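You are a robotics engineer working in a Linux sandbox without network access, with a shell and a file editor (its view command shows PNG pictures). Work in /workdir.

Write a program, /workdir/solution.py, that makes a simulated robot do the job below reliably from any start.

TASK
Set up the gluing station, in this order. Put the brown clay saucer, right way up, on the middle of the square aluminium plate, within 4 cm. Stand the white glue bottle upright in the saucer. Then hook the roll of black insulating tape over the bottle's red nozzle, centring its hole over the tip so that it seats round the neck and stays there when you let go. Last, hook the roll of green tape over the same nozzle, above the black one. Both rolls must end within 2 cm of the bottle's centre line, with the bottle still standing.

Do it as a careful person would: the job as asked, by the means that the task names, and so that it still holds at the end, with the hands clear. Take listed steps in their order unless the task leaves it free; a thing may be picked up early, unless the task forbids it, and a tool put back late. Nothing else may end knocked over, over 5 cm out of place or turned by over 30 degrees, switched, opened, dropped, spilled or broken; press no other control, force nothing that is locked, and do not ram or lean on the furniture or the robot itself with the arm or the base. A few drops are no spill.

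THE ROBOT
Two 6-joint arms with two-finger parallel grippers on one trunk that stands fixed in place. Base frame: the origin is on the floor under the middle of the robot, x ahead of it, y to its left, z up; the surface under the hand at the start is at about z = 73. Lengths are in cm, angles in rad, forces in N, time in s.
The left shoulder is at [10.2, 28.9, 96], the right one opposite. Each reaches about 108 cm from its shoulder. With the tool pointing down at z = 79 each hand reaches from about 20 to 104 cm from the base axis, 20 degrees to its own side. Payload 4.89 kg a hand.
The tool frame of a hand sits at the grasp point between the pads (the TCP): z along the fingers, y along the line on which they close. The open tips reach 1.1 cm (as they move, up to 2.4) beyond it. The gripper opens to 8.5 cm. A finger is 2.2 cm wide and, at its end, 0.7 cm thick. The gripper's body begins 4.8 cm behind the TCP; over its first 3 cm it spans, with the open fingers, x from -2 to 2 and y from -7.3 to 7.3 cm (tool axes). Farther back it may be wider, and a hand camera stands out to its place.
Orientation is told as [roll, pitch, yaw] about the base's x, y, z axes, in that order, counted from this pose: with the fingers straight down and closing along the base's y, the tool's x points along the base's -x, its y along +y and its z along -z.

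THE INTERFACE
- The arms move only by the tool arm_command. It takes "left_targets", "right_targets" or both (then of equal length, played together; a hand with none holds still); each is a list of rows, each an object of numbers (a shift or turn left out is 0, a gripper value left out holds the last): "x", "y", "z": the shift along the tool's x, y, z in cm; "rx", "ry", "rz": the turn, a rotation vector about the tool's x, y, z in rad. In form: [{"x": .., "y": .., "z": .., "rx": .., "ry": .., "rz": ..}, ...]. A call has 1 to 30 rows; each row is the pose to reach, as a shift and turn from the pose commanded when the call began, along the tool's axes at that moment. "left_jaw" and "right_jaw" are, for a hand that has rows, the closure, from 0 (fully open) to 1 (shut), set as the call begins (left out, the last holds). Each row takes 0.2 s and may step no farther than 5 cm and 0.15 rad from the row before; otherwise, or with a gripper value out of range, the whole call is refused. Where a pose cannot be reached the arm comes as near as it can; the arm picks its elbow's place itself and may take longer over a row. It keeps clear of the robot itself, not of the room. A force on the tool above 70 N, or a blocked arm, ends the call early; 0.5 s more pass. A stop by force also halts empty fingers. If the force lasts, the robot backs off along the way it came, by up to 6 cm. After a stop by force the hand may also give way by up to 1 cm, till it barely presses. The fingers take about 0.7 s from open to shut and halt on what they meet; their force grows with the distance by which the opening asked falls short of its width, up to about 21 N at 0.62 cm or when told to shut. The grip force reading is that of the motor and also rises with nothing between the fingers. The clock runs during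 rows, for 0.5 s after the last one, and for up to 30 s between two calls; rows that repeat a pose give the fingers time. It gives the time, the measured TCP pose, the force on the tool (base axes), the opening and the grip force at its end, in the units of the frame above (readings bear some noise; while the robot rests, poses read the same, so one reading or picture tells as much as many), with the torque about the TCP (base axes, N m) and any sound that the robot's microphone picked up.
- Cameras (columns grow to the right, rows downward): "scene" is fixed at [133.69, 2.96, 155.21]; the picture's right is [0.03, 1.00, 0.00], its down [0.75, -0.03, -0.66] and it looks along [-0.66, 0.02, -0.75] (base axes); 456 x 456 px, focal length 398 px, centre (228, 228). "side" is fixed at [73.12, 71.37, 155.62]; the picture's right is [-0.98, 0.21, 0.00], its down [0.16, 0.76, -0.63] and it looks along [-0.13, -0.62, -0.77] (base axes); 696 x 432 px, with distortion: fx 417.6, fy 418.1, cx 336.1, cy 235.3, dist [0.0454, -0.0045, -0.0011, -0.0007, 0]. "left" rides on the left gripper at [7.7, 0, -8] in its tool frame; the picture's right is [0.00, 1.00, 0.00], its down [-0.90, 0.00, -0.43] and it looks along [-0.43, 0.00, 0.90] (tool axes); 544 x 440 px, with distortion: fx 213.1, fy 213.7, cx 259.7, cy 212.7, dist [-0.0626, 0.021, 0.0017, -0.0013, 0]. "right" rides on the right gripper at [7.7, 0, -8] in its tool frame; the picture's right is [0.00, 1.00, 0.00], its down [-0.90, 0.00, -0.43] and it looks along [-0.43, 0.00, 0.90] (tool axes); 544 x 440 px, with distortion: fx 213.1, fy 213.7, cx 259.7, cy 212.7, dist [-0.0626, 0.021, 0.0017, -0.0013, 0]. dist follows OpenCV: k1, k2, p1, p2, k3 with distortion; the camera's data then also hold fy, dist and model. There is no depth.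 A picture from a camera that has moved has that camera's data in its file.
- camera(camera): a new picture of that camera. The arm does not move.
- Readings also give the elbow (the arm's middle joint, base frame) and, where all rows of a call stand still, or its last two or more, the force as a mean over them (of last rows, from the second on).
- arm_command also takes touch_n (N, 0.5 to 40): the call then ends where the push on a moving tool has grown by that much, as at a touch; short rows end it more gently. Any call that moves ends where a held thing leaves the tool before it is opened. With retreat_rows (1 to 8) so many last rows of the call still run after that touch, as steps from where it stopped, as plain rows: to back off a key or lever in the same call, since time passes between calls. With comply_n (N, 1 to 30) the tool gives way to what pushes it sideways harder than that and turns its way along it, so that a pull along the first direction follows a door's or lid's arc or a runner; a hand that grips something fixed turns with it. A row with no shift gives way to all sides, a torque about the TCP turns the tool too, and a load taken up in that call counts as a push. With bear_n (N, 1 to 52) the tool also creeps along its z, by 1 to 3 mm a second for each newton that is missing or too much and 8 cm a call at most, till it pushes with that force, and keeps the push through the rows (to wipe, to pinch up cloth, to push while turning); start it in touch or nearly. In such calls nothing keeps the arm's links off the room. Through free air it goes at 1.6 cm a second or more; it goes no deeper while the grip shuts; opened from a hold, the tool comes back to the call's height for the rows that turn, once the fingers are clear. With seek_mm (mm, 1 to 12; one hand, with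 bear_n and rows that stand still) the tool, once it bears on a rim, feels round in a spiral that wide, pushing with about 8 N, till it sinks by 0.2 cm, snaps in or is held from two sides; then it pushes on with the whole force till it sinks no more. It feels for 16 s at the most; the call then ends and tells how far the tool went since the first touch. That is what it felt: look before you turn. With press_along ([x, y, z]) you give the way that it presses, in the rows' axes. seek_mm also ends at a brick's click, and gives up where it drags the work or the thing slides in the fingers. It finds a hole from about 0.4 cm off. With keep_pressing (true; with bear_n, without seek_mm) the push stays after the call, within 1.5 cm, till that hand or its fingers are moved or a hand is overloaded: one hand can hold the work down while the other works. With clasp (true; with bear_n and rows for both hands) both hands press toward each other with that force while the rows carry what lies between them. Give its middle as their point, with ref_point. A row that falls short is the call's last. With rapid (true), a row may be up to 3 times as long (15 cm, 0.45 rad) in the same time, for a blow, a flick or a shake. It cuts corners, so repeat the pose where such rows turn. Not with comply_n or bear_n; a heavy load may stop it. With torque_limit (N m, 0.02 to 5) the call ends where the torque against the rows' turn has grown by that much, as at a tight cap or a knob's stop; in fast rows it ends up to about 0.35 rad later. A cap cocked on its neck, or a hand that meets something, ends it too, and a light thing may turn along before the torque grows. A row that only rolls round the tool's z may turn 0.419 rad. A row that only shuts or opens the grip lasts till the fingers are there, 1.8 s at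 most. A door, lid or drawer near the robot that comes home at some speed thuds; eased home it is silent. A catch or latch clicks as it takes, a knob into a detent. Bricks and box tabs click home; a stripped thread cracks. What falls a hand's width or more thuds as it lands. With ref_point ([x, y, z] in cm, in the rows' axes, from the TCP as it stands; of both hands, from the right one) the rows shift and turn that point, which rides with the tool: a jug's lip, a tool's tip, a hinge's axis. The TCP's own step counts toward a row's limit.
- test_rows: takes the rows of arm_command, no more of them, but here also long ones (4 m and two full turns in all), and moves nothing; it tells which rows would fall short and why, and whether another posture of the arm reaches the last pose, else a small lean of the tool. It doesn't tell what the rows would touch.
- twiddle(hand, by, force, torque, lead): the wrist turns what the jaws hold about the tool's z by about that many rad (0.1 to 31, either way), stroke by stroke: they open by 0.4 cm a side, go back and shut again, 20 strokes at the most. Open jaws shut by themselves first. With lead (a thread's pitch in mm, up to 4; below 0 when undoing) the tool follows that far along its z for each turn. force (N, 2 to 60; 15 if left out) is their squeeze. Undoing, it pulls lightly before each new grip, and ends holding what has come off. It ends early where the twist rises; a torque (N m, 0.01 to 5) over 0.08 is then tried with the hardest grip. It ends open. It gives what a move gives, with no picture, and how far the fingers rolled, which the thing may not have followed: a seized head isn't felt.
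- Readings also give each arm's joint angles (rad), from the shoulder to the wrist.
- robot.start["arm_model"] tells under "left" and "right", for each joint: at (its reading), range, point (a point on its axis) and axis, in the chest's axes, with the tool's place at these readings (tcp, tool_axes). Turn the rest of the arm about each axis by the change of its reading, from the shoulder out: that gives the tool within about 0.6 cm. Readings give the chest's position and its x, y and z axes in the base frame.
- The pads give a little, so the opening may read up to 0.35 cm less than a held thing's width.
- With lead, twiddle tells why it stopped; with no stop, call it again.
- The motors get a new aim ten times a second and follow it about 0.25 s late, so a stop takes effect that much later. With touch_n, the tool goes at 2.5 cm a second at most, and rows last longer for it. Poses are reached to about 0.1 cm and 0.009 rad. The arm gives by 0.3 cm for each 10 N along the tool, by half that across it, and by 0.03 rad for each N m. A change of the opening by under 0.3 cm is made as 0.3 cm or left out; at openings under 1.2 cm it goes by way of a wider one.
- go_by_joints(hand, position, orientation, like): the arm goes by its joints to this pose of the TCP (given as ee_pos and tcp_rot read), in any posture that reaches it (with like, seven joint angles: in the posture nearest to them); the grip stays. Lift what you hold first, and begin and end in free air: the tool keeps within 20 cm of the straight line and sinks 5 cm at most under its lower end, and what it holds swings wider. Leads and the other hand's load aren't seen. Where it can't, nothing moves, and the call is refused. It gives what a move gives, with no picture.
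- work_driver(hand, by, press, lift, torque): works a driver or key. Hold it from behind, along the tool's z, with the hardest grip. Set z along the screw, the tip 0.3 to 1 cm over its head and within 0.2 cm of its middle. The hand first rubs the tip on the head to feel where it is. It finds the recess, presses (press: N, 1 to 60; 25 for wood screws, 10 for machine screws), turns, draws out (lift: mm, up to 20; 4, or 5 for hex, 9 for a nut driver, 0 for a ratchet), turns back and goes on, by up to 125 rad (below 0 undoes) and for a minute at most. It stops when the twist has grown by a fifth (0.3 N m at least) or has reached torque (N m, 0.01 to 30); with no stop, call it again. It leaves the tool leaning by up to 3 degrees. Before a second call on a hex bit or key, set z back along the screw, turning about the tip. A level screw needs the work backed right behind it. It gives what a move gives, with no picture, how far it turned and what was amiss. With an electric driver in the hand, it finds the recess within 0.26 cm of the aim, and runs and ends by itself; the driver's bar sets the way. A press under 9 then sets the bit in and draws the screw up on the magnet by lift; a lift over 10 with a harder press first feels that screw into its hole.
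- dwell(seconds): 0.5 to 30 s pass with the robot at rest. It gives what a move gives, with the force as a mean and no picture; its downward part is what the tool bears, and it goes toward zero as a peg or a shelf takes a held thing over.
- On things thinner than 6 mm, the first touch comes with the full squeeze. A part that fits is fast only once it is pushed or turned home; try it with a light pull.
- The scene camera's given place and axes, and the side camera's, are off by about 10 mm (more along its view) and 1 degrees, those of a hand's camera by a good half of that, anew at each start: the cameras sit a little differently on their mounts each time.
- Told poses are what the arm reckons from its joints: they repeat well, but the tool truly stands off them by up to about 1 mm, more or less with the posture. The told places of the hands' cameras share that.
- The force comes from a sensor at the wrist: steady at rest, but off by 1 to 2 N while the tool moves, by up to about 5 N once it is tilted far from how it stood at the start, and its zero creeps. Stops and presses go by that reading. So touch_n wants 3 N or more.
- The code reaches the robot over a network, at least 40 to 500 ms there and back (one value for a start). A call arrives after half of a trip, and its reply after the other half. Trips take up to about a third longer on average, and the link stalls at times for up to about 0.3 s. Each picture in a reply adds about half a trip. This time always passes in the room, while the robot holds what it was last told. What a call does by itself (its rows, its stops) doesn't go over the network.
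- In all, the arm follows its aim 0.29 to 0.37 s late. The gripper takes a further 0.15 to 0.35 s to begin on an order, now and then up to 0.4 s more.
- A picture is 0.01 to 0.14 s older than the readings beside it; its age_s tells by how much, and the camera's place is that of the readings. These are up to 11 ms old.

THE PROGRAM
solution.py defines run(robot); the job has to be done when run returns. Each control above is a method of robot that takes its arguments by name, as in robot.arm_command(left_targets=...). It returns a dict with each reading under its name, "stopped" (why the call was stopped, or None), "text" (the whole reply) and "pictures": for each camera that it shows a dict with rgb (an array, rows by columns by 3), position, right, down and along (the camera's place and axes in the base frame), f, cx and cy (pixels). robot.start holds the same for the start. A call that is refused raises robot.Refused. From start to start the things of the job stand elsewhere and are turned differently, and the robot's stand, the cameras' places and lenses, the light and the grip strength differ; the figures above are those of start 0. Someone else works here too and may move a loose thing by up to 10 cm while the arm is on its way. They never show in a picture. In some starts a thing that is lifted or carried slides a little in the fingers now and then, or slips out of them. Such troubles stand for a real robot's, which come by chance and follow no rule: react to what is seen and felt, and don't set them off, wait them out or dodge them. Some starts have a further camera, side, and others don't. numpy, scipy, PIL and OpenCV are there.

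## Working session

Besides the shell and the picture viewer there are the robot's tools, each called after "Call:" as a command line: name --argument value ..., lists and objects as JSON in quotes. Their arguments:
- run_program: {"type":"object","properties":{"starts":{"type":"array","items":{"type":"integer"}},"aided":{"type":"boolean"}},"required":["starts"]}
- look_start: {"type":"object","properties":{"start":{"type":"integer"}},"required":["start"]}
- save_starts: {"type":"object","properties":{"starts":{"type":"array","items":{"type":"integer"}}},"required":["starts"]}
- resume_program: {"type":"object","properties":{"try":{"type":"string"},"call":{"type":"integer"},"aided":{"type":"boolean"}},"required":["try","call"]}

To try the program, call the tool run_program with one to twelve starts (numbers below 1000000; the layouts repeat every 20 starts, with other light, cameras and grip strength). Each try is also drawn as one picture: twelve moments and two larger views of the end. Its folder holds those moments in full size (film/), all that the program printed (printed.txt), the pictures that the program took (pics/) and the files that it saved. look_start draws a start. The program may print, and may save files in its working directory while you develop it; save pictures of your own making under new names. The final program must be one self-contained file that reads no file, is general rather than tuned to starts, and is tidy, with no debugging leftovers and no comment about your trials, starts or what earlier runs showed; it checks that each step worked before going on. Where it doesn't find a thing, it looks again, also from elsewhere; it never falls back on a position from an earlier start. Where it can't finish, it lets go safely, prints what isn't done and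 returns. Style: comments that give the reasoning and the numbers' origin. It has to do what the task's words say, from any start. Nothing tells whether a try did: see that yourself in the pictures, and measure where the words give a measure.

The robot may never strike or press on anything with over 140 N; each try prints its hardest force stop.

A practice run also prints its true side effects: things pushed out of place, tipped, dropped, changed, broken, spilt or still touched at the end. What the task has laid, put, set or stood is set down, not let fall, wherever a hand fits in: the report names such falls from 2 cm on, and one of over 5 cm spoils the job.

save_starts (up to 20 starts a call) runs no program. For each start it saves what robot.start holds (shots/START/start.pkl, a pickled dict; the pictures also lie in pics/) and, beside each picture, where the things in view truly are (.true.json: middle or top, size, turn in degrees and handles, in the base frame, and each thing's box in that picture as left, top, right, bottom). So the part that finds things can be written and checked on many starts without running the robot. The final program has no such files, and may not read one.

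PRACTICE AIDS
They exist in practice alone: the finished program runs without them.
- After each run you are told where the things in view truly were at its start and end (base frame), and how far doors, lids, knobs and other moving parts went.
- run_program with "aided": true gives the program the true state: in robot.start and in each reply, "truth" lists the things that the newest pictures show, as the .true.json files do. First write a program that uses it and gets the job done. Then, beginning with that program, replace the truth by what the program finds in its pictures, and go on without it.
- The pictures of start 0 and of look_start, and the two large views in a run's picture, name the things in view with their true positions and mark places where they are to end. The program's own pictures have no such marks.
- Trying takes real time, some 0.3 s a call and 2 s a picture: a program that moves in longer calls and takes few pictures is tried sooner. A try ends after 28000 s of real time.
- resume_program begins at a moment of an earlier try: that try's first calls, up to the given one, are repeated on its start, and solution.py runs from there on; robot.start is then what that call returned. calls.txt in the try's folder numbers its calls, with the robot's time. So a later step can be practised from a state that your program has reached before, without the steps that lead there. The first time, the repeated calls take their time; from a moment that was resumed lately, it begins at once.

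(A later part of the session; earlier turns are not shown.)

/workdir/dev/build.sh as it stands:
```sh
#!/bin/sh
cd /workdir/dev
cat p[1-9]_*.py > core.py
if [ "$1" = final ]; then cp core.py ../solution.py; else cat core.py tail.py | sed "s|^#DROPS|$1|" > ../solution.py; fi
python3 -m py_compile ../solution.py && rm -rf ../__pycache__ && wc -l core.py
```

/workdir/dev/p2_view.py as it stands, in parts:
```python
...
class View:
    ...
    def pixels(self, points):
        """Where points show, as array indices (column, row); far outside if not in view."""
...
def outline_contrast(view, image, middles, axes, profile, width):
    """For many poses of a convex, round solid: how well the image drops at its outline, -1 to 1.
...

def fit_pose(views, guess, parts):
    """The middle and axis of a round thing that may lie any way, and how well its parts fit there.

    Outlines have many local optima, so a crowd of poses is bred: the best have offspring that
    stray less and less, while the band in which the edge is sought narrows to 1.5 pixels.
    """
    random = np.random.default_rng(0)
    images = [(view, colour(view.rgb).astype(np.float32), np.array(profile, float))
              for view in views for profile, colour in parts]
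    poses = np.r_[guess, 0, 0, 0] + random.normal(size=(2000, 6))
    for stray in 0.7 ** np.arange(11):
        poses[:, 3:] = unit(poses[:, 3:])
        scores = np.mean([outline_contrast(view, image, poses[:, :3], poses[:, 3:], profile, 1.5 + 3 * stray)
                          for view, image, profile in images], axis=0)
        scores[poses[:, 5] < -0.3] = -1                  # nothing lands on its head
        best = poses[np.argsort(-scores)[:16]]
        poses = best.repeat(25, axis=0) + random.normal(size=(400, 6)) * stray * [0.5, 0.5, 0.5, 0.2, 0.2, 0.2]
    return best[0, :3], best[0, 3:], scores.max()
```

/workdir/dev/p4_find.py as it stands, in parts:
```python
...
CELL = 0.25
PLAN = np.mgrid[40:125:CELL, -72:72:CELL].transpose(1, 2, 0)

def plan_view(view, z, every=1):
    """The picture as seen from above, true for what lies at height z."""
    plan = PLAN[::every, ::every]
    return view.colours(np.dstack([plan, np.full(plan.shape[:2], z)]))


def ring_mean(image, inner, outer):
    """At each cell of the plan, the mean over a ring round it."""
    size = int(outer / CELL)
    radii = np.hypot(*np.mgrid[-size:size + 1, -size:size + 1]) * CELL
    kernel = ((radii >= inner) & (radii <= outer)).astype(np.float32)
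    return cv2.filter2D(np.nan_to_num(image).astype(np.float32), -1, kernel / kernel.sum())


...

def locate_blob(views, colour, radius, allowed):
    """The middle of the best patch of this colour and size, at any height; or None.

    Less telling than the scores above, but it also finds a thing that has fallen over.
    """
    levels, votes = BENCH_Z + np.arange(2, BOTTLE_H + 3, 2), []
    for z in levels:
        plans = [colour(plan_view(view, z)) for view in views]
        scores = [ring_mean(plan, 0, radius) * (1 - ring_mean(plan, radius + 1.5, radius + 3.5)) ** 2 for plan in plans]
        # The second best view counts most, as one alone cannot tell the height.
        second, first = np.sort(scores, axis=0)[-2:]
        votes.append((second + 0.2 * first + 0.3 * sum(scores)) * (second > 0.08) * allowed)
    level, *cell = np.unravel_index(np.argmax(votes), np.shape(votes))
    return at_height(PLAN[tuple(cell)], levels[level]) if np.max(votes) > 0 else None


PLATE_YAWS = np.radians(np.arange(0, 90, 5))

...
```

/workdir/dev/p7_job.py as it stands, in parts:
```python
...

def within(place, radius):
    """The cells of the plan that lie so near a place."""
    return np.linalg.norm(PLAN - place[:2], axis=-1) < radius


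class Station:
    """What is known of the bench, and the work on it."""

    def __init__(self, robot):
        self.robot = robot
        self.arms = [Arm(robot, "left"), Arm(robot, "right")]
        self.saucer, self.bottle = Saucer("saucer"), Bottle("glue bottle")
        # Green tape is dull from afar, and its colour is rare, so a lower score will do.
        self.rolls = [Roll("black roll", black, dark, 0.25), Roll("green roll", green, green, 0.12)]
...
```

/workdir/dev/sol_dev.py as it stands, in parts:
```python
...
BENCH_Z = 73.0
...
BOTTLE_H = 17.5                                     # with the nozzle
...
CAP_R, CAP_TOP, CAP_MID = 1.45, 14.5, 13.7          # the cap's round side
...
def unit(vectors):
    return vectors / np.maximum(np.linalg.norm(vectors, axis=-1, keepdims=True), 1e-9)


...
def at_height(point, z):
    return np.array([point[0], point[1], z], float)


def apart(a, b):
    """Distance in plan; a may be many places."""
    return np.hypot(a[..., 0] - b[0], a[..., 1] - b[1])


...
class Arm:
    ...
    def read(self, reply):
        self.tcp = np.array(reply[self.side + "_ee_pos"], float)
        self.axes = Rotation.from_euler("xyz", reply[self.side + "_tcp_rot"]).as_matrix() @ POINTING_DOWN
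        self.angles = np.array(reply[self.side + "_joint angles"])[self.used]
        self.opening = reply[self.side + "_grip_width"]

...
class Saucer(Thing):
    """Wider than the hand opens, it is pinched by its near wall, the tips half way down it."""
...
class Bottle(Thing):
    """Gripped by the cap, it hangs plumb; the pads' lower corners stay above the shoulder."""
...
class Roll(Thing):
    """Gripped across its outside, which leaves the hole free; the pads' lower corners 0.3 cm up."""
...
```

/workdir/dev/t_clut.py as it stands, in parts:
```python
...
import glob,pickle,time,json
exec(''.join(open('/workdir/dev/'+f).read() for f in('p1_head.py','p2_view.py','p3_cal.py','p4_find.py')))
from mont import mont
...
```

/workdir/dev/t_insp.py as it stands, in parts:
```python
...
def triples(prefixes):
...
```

View /workdir/view/ex.png

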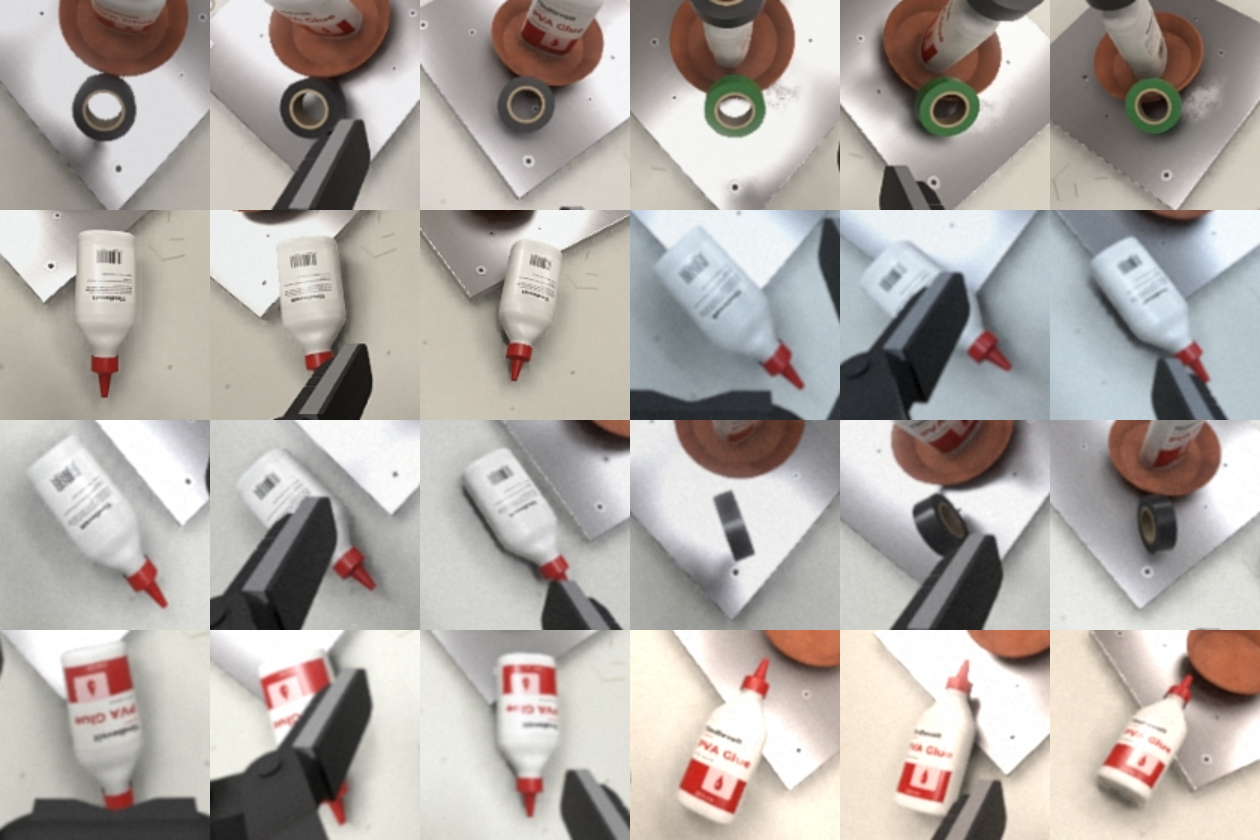

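```bash
cd /workdir/dev
cat > ed.py <<'E'
def sub(f,a,b):
    s=open(f).read(); assert s.count(a)==1,(f,a,s.count(a)); open(f,'w').write(s.replace(a,b))
def between(f,a,b,new):
    """replace from the start of a up to (not including) b"""
    s=open(f).read(); assert s.count(a)==1,(f,a,s.count(a)); i=s.index(a); j=s.index(b,i+1) if b else len(s)
    open(f,'w').write(s[:i]+new+s[j:])
E
python3 - <<'E'
from ed import *
between('p2_view.py','def fit_pose(',None,'''def fit_pose(views, guess, parts):
    """How well a round thing that may lie any way fits near guess; its middle and its axis.

    Outlines have many local optima, so 80 poses are improved side by side, each by the best
    of some random steps. The steps shrink, the poorer poses drop out, and the band in which
    the edge is sought narrows to 1.5 pixels.
    """
    random = np.random.default_rng(0)
    images = [(view, colour(view.rgb).astype(np.float32), np.array(profile, float))
              for view in views for profile, colour in parts]
    best = np.column_stack([np.tile(guess, (80, 1)), unit(random.normal(size=(80, 3)))])
    for stray in 0.8 ** np.arange(15):
        steps = random.normal(size=(len(best), 800 // len(best), 6)) * stray * [0.7, 0.7, 0.7, 0.25, 0.25, 0.25]
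        steps[:, 0] = 0
        poses = (best[:, None] + steps).reshape(-1, 6)
        poses[:, 3:] = unit(poses[:, 3:])
        scores = np.mean([outline_contrast(view, image, poses[:, :3], poses[:, 3:], profile, 1.5 + 2 * stray)
                          for view, image, profile in images], axis=0)
        scores[poses[:, 5] < -0.3] = -1                  # nothing lands on its head
        winners = scores.reshape(len(best), -1).argmax(1) + np.arange(len(best)) * steps.shape[1]
        best = poses[winners[np.argsort(-scores[winners])][:max(3, int(80 * stray ** 1.5))]]
    return scores.max(), best[0, :3], best[0, 3:]
''')
between('p4_find.py','def locate_blob(','PLATE_YAWS =','''def locate_blobs(views, colour, radius, allowed):
    """The middles of the best few patches of this colour and size, at any height.

    Less telling than the scores above, but it also finds a thing that has fallen over.
    """
    levels, votes, found = BENCH_Z + np.arange(2, BOTTLE_H + 3, 2), [], []
    for z in levels:
        plans = [colour(plan_view(view, z)) for view in views]
        scores = [ring_mean(plan, 0, radius) * (1 - ring_mean(plan, radius + 1.5, radius + 3.5)) ** 2 for plan in plans]
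        # The best view is left out: one alone tells no height, and may show a finger there.
        votes.append((sum(scores) - np.max(scores, axis=0)) * allowed)
    votes = np.array(votes)
    while len(found) < 5 and votes.max() > 0.1:
        level, *cell = np.unravel_index(votes.argmax(), votes.shape)
        found.append(at_height(PLAN[tuple(cell)], levels[level]))
        votes[max(level - 2, 0):level + 3, within(found[-1], radius + 0.5)] = 0
    return found


''')
sub('p4_find.py','''def plan_view(''','''def within(place, radius):
    """The cells of the plan that lie so near a place."""
    return apart(PLAN, place) < radius


def plan_view(''')
between('p7_job.py','def within(','class Station','')
E
./build.sh >/dev/null; cat > t_fit.py <<'E'
from t_insp import *
import t_insp
TH={'saucer':Saucer('s'),'glue':Bottle('b'),'black':Roll('k',black,dark,.25),'green':Roll('g',green,green,.12)}
for d,n,name,views,t,D,P in triples(sys.argv[1:]):
    th=TH[name]; t0=time.time()
    free=np.ones(PLAN.shape[:2],bool); free[tuple(np.round((D['clutter'][:, :2] - PLAN[0, 0]) / CELL).astype(int).T)]=False
    G=locate_blobs(views,th.colour,th.blob,ndimage.minimum_filter(free,3)&within(views[0].tcp,13+th.middle)); t1=time.time()
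    F=[fit_pose(views,g,th.parts) for g in G]
    if not F: print(d,n,name,'none'); continue
    k=int(np.argmax([f[0] for f in F])); sc,m,ax=F[k]
    half={'glue':8.75-CAP_MID}.get(name,0)
    print(d[-7:],n,name,k,np.array([f[0] for f in F]),'tilt',round(math.degrees(math.acos(ax[2]))),t and t['tilt'],'err',t and m+half*ax-t['centre'],t and round(float(apart(np.array(t['centre']),views[0].tcp))),f'{t1-t0:.1f}+{time.time()-t1:.1f}s')
E
python3 t_fit.py 010
```

```text
start40 34 saucer 0 [0.9  0.42 0.22 0.43 0.43] tilt 5 0 err [-0.06  0.15  0.38] 6 1.3+1.2s
start40 40 saucer 0 [0.89 0.64 0.24 0.3  0.38] tilt 3 0 err [-0.06  0.12  0.05] 0 1.1+1.3s
start40 77 glue 2 [0.64 0.64 0.65 0.26 0.65] tilt 3 0 err [ 0.24 -0.15  0.52] 5 1.1+2.4s
start40 119 black 4 [0.14 0.13 0.12 0.14 0.17] tilt 93 22 err [-33.25  42.17   9.15] 43 3.2+2.5s
start40 136 black 0 [0.52 0.2  0.52 0.28 0.16] tilt 17 22 err [-0.05  0.16  0.14] 0 3.1+2.7s
start40 150 black 0 [0.58 0.22 0.26 0.16 0.38] tilt 4 0 err [0.07 0.08 0.3 ] 0 3.1+2.6s
start40 161 black 0 [0.58 0.22 0.27 0.18 0.24] tilt 4 0 err [0.02 0.15 0.27] 3 3.1+2.6s
start40 167 black 0 [0.56 0.23 0.26 0.15 0.24] tilt 4 0 err [0.02 0.1  0.26] 0 2.9+2.2s
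start40 208 green 0 [0.67 0.3  0.61 0.6  0.35] tilt 7 0 err [-0.   -0.04  0.37] 2 1.1+2.0s
start40 227 green 0 [0.66 0.57 0.33 0.32 0.23] tilt 6 0 err [-0.02 -0.04  0.37] 2 1.2+2.4s
start40 246 green 0 [0.7  0.26 0.64 0.69 0.3 ] tilt 10 0 err [-0.   -0.04  0.4 ] 1 1.1+2.4s
start40 280 green 0 [0.69 0.34 0.27 0.34 0.35] tilt 33 36 err [-0.08 -0.11  0.17] 5 1.1+2.4s
start40 286 green 0 [0.7  0.31 0.31 0.7  0.43] tilt 31 36 err [-0.11 -0.13  0.25] 0 1.1+2.3s
start41 34 saucer 0 [0.85 0.74 0.3  0.45 0.39] tilt 3 0 err [ 0.02 -0.12  0.11] 5 0.8+1.1s
start41 40 saucer 0 [0.87 0.87 0.26 0.45 0.31] tilt 1 0 err [ 0.05 -0.11  0.14] 0 1.1+1.2s
start41 55 saucer 0 [0.88 0.63 0.29 0.45 0.29] tilt 0 0 err [ 0.05 -0.18  0.02] 1 1.0+1.1s
start41 96 glue 0 [0.42] tilt 84 98 err [ 0.46  1.19 -2.04] 11 0.8+0.5s
start41 102 glue 4 [0.69 0.69 0.53 0.69 0.69] tilt 95 98 err [0.23 0.07 0.27] 5 0.8+2.2s
start41 117 glue 0 [0.8  0.8  0.8  0.8  0.46] tilt 87 90 err [ 0.1  -0.45  0.  ] 4 0.9+2.0s
start41 152 glue 0 [0.59 0.4  0.38 0.38 0.58] tilt 98 90 err [-0.27  0.12  1.2 ] 10 0.8+2.2s
start41 158 glue 0 [0.81 0.8  0.47 0.77 0.81] tilt 91 90 err [0.1  0.06 0.42] 5 0.8+2.2s
start41 164 glue 0 [0.81 0.8  0.5  0.79 0.5 ] tilt 92 90 err [0.12 0.03 0.58] 5 0.9+2.3s
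start41 170 glue 4 [0.81 0.8  0.45 0.81 0.81] tilt 91 90 err [-0.07  0.07  0.44] 5 1.0+2.3s
start41 176 glue 0 [0.81 0.8  0.5  0.8  0.48] tilt 91 90 err [0.12 0.03 0.41] 5 0.9+2.2s
start41 182 glue 0 [0.81 0.76 0.5  0.8  0.81] tilt 91 90 err [0.22 0.03 0.51] 5 0.8+2.1s
start46 35 saucer 0 [0.79 0.57 0.23 0.38 0.53] tilt 14 10 err [ 0.04 -0.08 -0.17] 7 1.0+1.2s
start46 41 saucer 0 [0.89 0.7  0.23 0.43 0.38] tilt 6 10 err [ 0.04 -0.1   0.09] 0 1.1+1.2s
start46 55 saucer 0 [0.78 0.5  0.26 0.33 0.39] tilt 2 0 err [ 0.13 -0.08  0.29] 8 1.1+1.1s
start46 98 glue 1 [0.8 0.8 0.8 0.8 0.8] tilt 85 90 err [-0.13 -0.17 -0.22] 5 0.9+2.2s
start46 104 glue 0 [0.69 0.69 0.69 0.36 0.35] tilt 100 90 err [-0.09  0.07  1.46] 5 1.0+2.3s
start46 120 glue 3 [0.7 0.7 0.7 0.7 0.7] tilt 80 90 err [-0.17  0.3  -0.8 ] 4 1.0+2.2s
start46 126 glue 1 [0.71 0.71 0.59 0.71 0.33] tilt 93 90 err [ 0.03 -0.11  0.81] 5 1.1+2.2s
010_start46 140 glue none
start46 155 glue 0 [0.69 0.49 0.69 0.69 0.48] tilt 98 99 err [-0.04 -0.21  0.4 ] 6 1.1+2.3s
start46 211 black 0 [0.17 0.16 0.16 0.16 0.16] tilt 67 5 err [-14.48  52.1   -0.84] 46 2.7+2.7s
start46 228 black 1 [0.27 0.54 0.16 0.16 0.29] tilt 3 5 err [-0.   -0.01  0.26] 4 3.0+2.4s
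start46 251 green 0 [0.66 0.32 0.66 0.64 0.27] tilt 8 0 err [ 0.02 -0.1   0.39] 4 1.1+2.2s
start46 274 green 0 [0.4  0.15] tilt 55 5 err [-1.69 -3.3   1.91] 20 1.1+0.9s
start46 282 green 0 [0.75 0.26 0.19 0.52 0.74] tilt 3 5 err [-0.09 -0.06  0.27] 4 1.1+2.3s
start47 36 saucer 0 [0.9  0.69 0.28 0.35 0.43] tilt 1 0 err [-0.08  0.17  0.25] 6 1.0+1.1s
start47 55 saucer 0 [0.9  0.64 0.26 0.32 0.35] tilt 1 0 err [-0.09  0.21  0.1 ] 2 0.9+1.1s
start47 72 saucer 0 [0.89 0.64 0.26 0.38 0.28] tilt 3 0 err [-0.07  0.12  0.15] 2 1.0+1.1s
start47 89 saucer 0 [0.9  0.6  0.3  0.49 0.42] tilt 2 0 err [-0.06  0.15  0.07] 2 1.0+1.2s
start47 106 saucer 0 [0.9  0.66 0.24 0.53 0.33] tilt 1 0 err [-0.06  0.26  0.24] 2 1.0+1.1s
start47 142 glue 4 [0.74 0.74 0.47 0.74 0.74] tilt 87 90 err [-0.2   0.05  0.08] 5 0.9+2.2s
start47 148 glue 0 [0.81 0.78 0.81 0.51 0.34] tilt 90 90 err [-0.08  0.08  0.32] 5 0.9+2.2s
start47 203 black 1 [0.15 0.17 0.12 0.16 0.15] tilt 65 90 err [-21.84  38.56   4.05] 38 2.7+2.4s
start47 218 black 2 [0.25 0.23 0.47 0.15 0.26] tilt 89 90 err [0.25 0.04 0.42] 0 2.7+2.7s
start47 224 black 4 [0.19 0.15 0.18 0.22 0.23] tilt 90 90 err [ 4.79 -5.69 -0.76] 16 2.9+2.3s
start47 239 black 0 [0.49 0.25 0.2  0.16 0.48] tilt 88 90 err [ 0.23 -0.02  0.24] 4 2.6+2.4s
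start47 245 black 2 [0.25 0.19 0.47 0.18 0.24] tilt 87 90 err [ 0.25 -0.02  0.48] 0 2.7+2.5s
start47 251 black 0 [0.22 0.21 0.21 0.18 0.21] tilt 63 90 err [ 3.77 -9.66  1.14] 14 2.8+2.2s
start47 266 black 1 [0.58 0.63 0.14 0.25 0.21] tilt 3 90 err [-13.18 -11.65  -3.21] 16 2.4+2.0s
start47 272 black 1 [0.21 0.53 0.19 0.21 0.24] tilt 87 90 err [ 0.01 -0.11  0.03] 1 2.4+2.3s
start47 278 black 4 [0.21 0.18 0.2  0.19 0.22] tilt 102 90 err [ 2.53 -7.54  9.28] 20 2.4+2.1s
start47 293 black 0 [0.65 0.56 0.16 0.22 0.17] tilt 5 90 err [-13.17 -11.69  -3.12] 17 2.4+2.2s
start47 299 black 0 [0.59 0.14 0.59 0.19 0.59] tilt 87 90 err [-0.08 -0.02 -0.03] 7 2.5+2.2s
start47 305 black 1 [0.17 0.52 0.17 0.2  0.22] tilt 86 90 err [-0.01 -0.17  0.04] 0 2.3+2.0s
start49 34 saucer 0 [0.74 0.52 0.31 0.22 0.26] tilt 2 0 err [-0.15 -0.13  0.16] 9 0.8+1.0s
start49 74 glue 1 [0.61 0.61 0.61 0.61 0.61] tilt 38 99 err [ 5.81 -7.21 -2.58] 10 0.7+1.9s
start49 80 glue 4 [0.63 0.52 0.63 0.38 0.63] tilt 77 99 err [-0.93 -8.32  1.29] 6 0.8+2.1s
start49 90 glue 4 [0.61 0.54 0.58 0.39 0.61] tilt 69 98 err [-1.58 -8.42  0.5 ] 7 0.7+1.9s
start49 105 glue 4 [0.51 0.51 0.46 0.51 0.52] tilt 64 97 err [-3.22 -7.82 -0.12] 19 0.8+1.9s
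start49 111 glue 2 [0.66 0.53 0.66 0.42 0.66] tilt 72 97 err [-3.98 -6.77  1.19] 6 0.7+1.9s
start49 126 glue 0 [0.65 0.62 0.64 0.48 0.52] tilt 46 97 err [-3.34 -7.   -1.7 ] 16 0.7+1.9s
start49 132 glue 2 [0.67 0.53 0.67 0.53 0.46] tilt 73 97 err [-4.61 -6.87  0.92] 6 0.8+2.1s
start49 148 glue 3 [0.63 0.78 0.63 0.78 0.63] tilt 77 90 err [ 1.2   0.97 -1.47] 17 0.7+1.9s
start49 154 glue 1 [0.64 0.79 0.79 0.57 0.63] tilt 76 90 err [ 0.49  0.82 -1.42] 5 0.7+2.0s
start49 169 glue 0 [0.79 0.63 0.79 0.51 0.42] tilt 76 90 err [ 0.27  0.71 -1.34] 4 0.8+1.9s
start49 185 glue 1 [0.75 0.82 0.71 0.81 0.75] tilt 85 90 err [ 0.39  0.29 -0.34] 16 0.8+1.9s
start49 191 glue 2 [0.63 0.63 0.63 0.63 0.6 ] tilt 102 90 err [-0.26  0.05  1.44] 6 0.8+2.0s
start49 206 glue 3 [0.72 0.71 0.52 0.72 0.52] tilt 78 90 err [-6.91 -4.44  1.04] 13 0.7+1.9s
start49 212 glue 0 [0.62 0.58 0.58 0.61 0.49] tilt 83 90 err [-6.98 -4.6   1.84] 7 0.8+1.9s
start55 36 saucer 0 [0.76 0.63 0.25 0.43 0.32] tilt 14 11 err [ 0.11 -0.31  0.09] 7 0.8+0.9s
start55 42 saucer 0 [0.87 0.87 0.28 0.41 0.31] tilt 15 11 err [ 0.04 -0.12  0.28] 0 0.8+1.0s
start55 76 glue 1 [0.55 0.74 0.49 0.72 0.74] tilt 75 83 err [ 0.99 -0.32 -0.41] 9 0.7+1.8s
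start55 82 glue 2 [0.62 0.57 0.71 0.71 0.6 ] tilt 71 83 err [ 0.9  -0.59 -0.82] 6 0.8+1.9s
start55 88 glue 1 [0.63 0.76 0.76 0.49 0.57] tilt 70 83 err [ 0.74 -0.71 -0.85] 6 0.7+1.9s
start55 98 glue 1 [0.67 0.69 0.67 0.49 0.64] tilt 71 87 err [ 1.05 -0.51 -1.23] 5 0.7+1.9s
```

```bash
cd /workdir/dev; ls -la; wc -l p*.py tail.py; cat build.sh
```

```text
total 336
drwxr-xr-x 3 agent agent  4096 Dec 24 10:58 .
drwxr-xr-x 8 agent agent  4096 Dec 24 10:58 ..
-rwxr-xr-x 1 agent agent   252 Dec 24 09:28 build.sh
-rw-r--r-- 1 agent agent 64199 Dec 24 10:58 core.py
-rw-r--r-- 1 agent agent   345 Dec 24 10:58 ed.py
-rw-r--r-- 1 agent agent  3020 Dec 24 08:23 lib0.py
-rw-r--r-- 1 agent agent  4980 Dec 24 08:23 mech.py
-rw-r--r-- 1 agent agent  3399 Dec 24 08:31 mech2.py
-rw-r--r-- 1 agent agent   564 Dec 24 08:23 mont.py
-rw-r--r-- 1 agent agent  1767 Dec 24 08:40 mounts.pkl
drwxr-xr-x 2 agent agent  4096 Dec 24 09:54 old
-rw-r--r-- 1 agent agent  2450 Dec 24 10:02 p1_head.py
-rw-r--r-- 1 agent agent  9247 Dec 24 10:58 p2_view.py
-rw-r--r-- 1 agent agent  3018 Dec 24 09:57 p3_cal.py
-rw-r--r-- 1 agent agent  7818 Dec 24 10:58 p4_find.py
-rw-r--r-- 1 agent agent  7600 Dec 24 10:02 p5_arm.py
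-rw-r--r-- 1 agent agent  8104 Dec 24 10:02 p6_things.py
-rw-r--r-- 1 agent agent 25962 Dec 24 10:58 p7_job.py
-rw-r--r-- 1 agent agent   430 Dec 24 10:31 show.py
-rw-r--r-- 1 agent agent 69839 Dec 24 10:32 sol_dev.py
-rw-r--r-- 1 agent agent   478 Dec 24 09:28 summ.py
-rw-r--r-- 1 agent agent  2041 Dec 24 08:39 t_circ.py
-rw-r--r-- 1 agent agent   848 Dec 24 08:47 t_clut.py
-rw-r--r-- 1 agent agent  1755 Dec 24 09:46 t_core.py
-rw-r--r-- 1 agent agent  1786 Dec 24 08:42 t_find.py
-rw-r--r-- 1 agent agent   918 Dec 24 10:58 t_fit.py
-rw-r--r-- 1 agent agent  1977 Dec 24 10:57 t_insp.py
-rw-r--r-- 1 agent agent   804 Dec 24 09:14 t_map.py
-rw-r--r-- 1 agent agent  1252 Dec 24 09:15 t_meas.py
-rw-r--r-- 1 agent agent  1331 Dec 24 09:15 t_meas2.py
-rw-r--r-- 1 agent agent  1028 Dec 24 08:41 t_pad.py
-rw-r--r-- 1 agent agent  1483 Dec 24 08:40 t_pad0.py
-rw-r--r-- 1 agent agent  1718 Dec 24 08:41 t_pad1.py
-rw-r--r-- 1 agent agent   466 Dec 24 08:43 t_pl0.py
-rw-r--r-- 1 agent agent  1917 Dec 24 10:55 t_plan.py
-rw-r--r-- 1 agent agent  1336 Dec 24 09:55 t_prof.py
-rw-r--r-- 1 agent agent  1726 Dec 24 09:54 t_roll.py
-rw-r--r-- 1 agent agent  5883 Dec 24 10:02 tail.py
-rw-r--r-- 1 agent agent  1228 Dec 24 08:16 vis0.py
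   67 p1_head.py
  189 p2_view.py
   59 p3_cal.py
  164 p4_find.py
  151 p5_arm.py
  172 p6_things.py
  527 p7_job.py
  103 tail.py
 1432 total
#!/bin/sh
cd /workdir/dev
cat p[1-9]_*.py > core.py
if [ "$1" = final ]; then cp core.py ../solution.py; else cat core.py tail.py | sed "s|^#DROPS|$1|" > ../solution.py; fi
python3 -m py_compile ../solution.py && rm -rf ../__pycache__ && wc -l core.py
```

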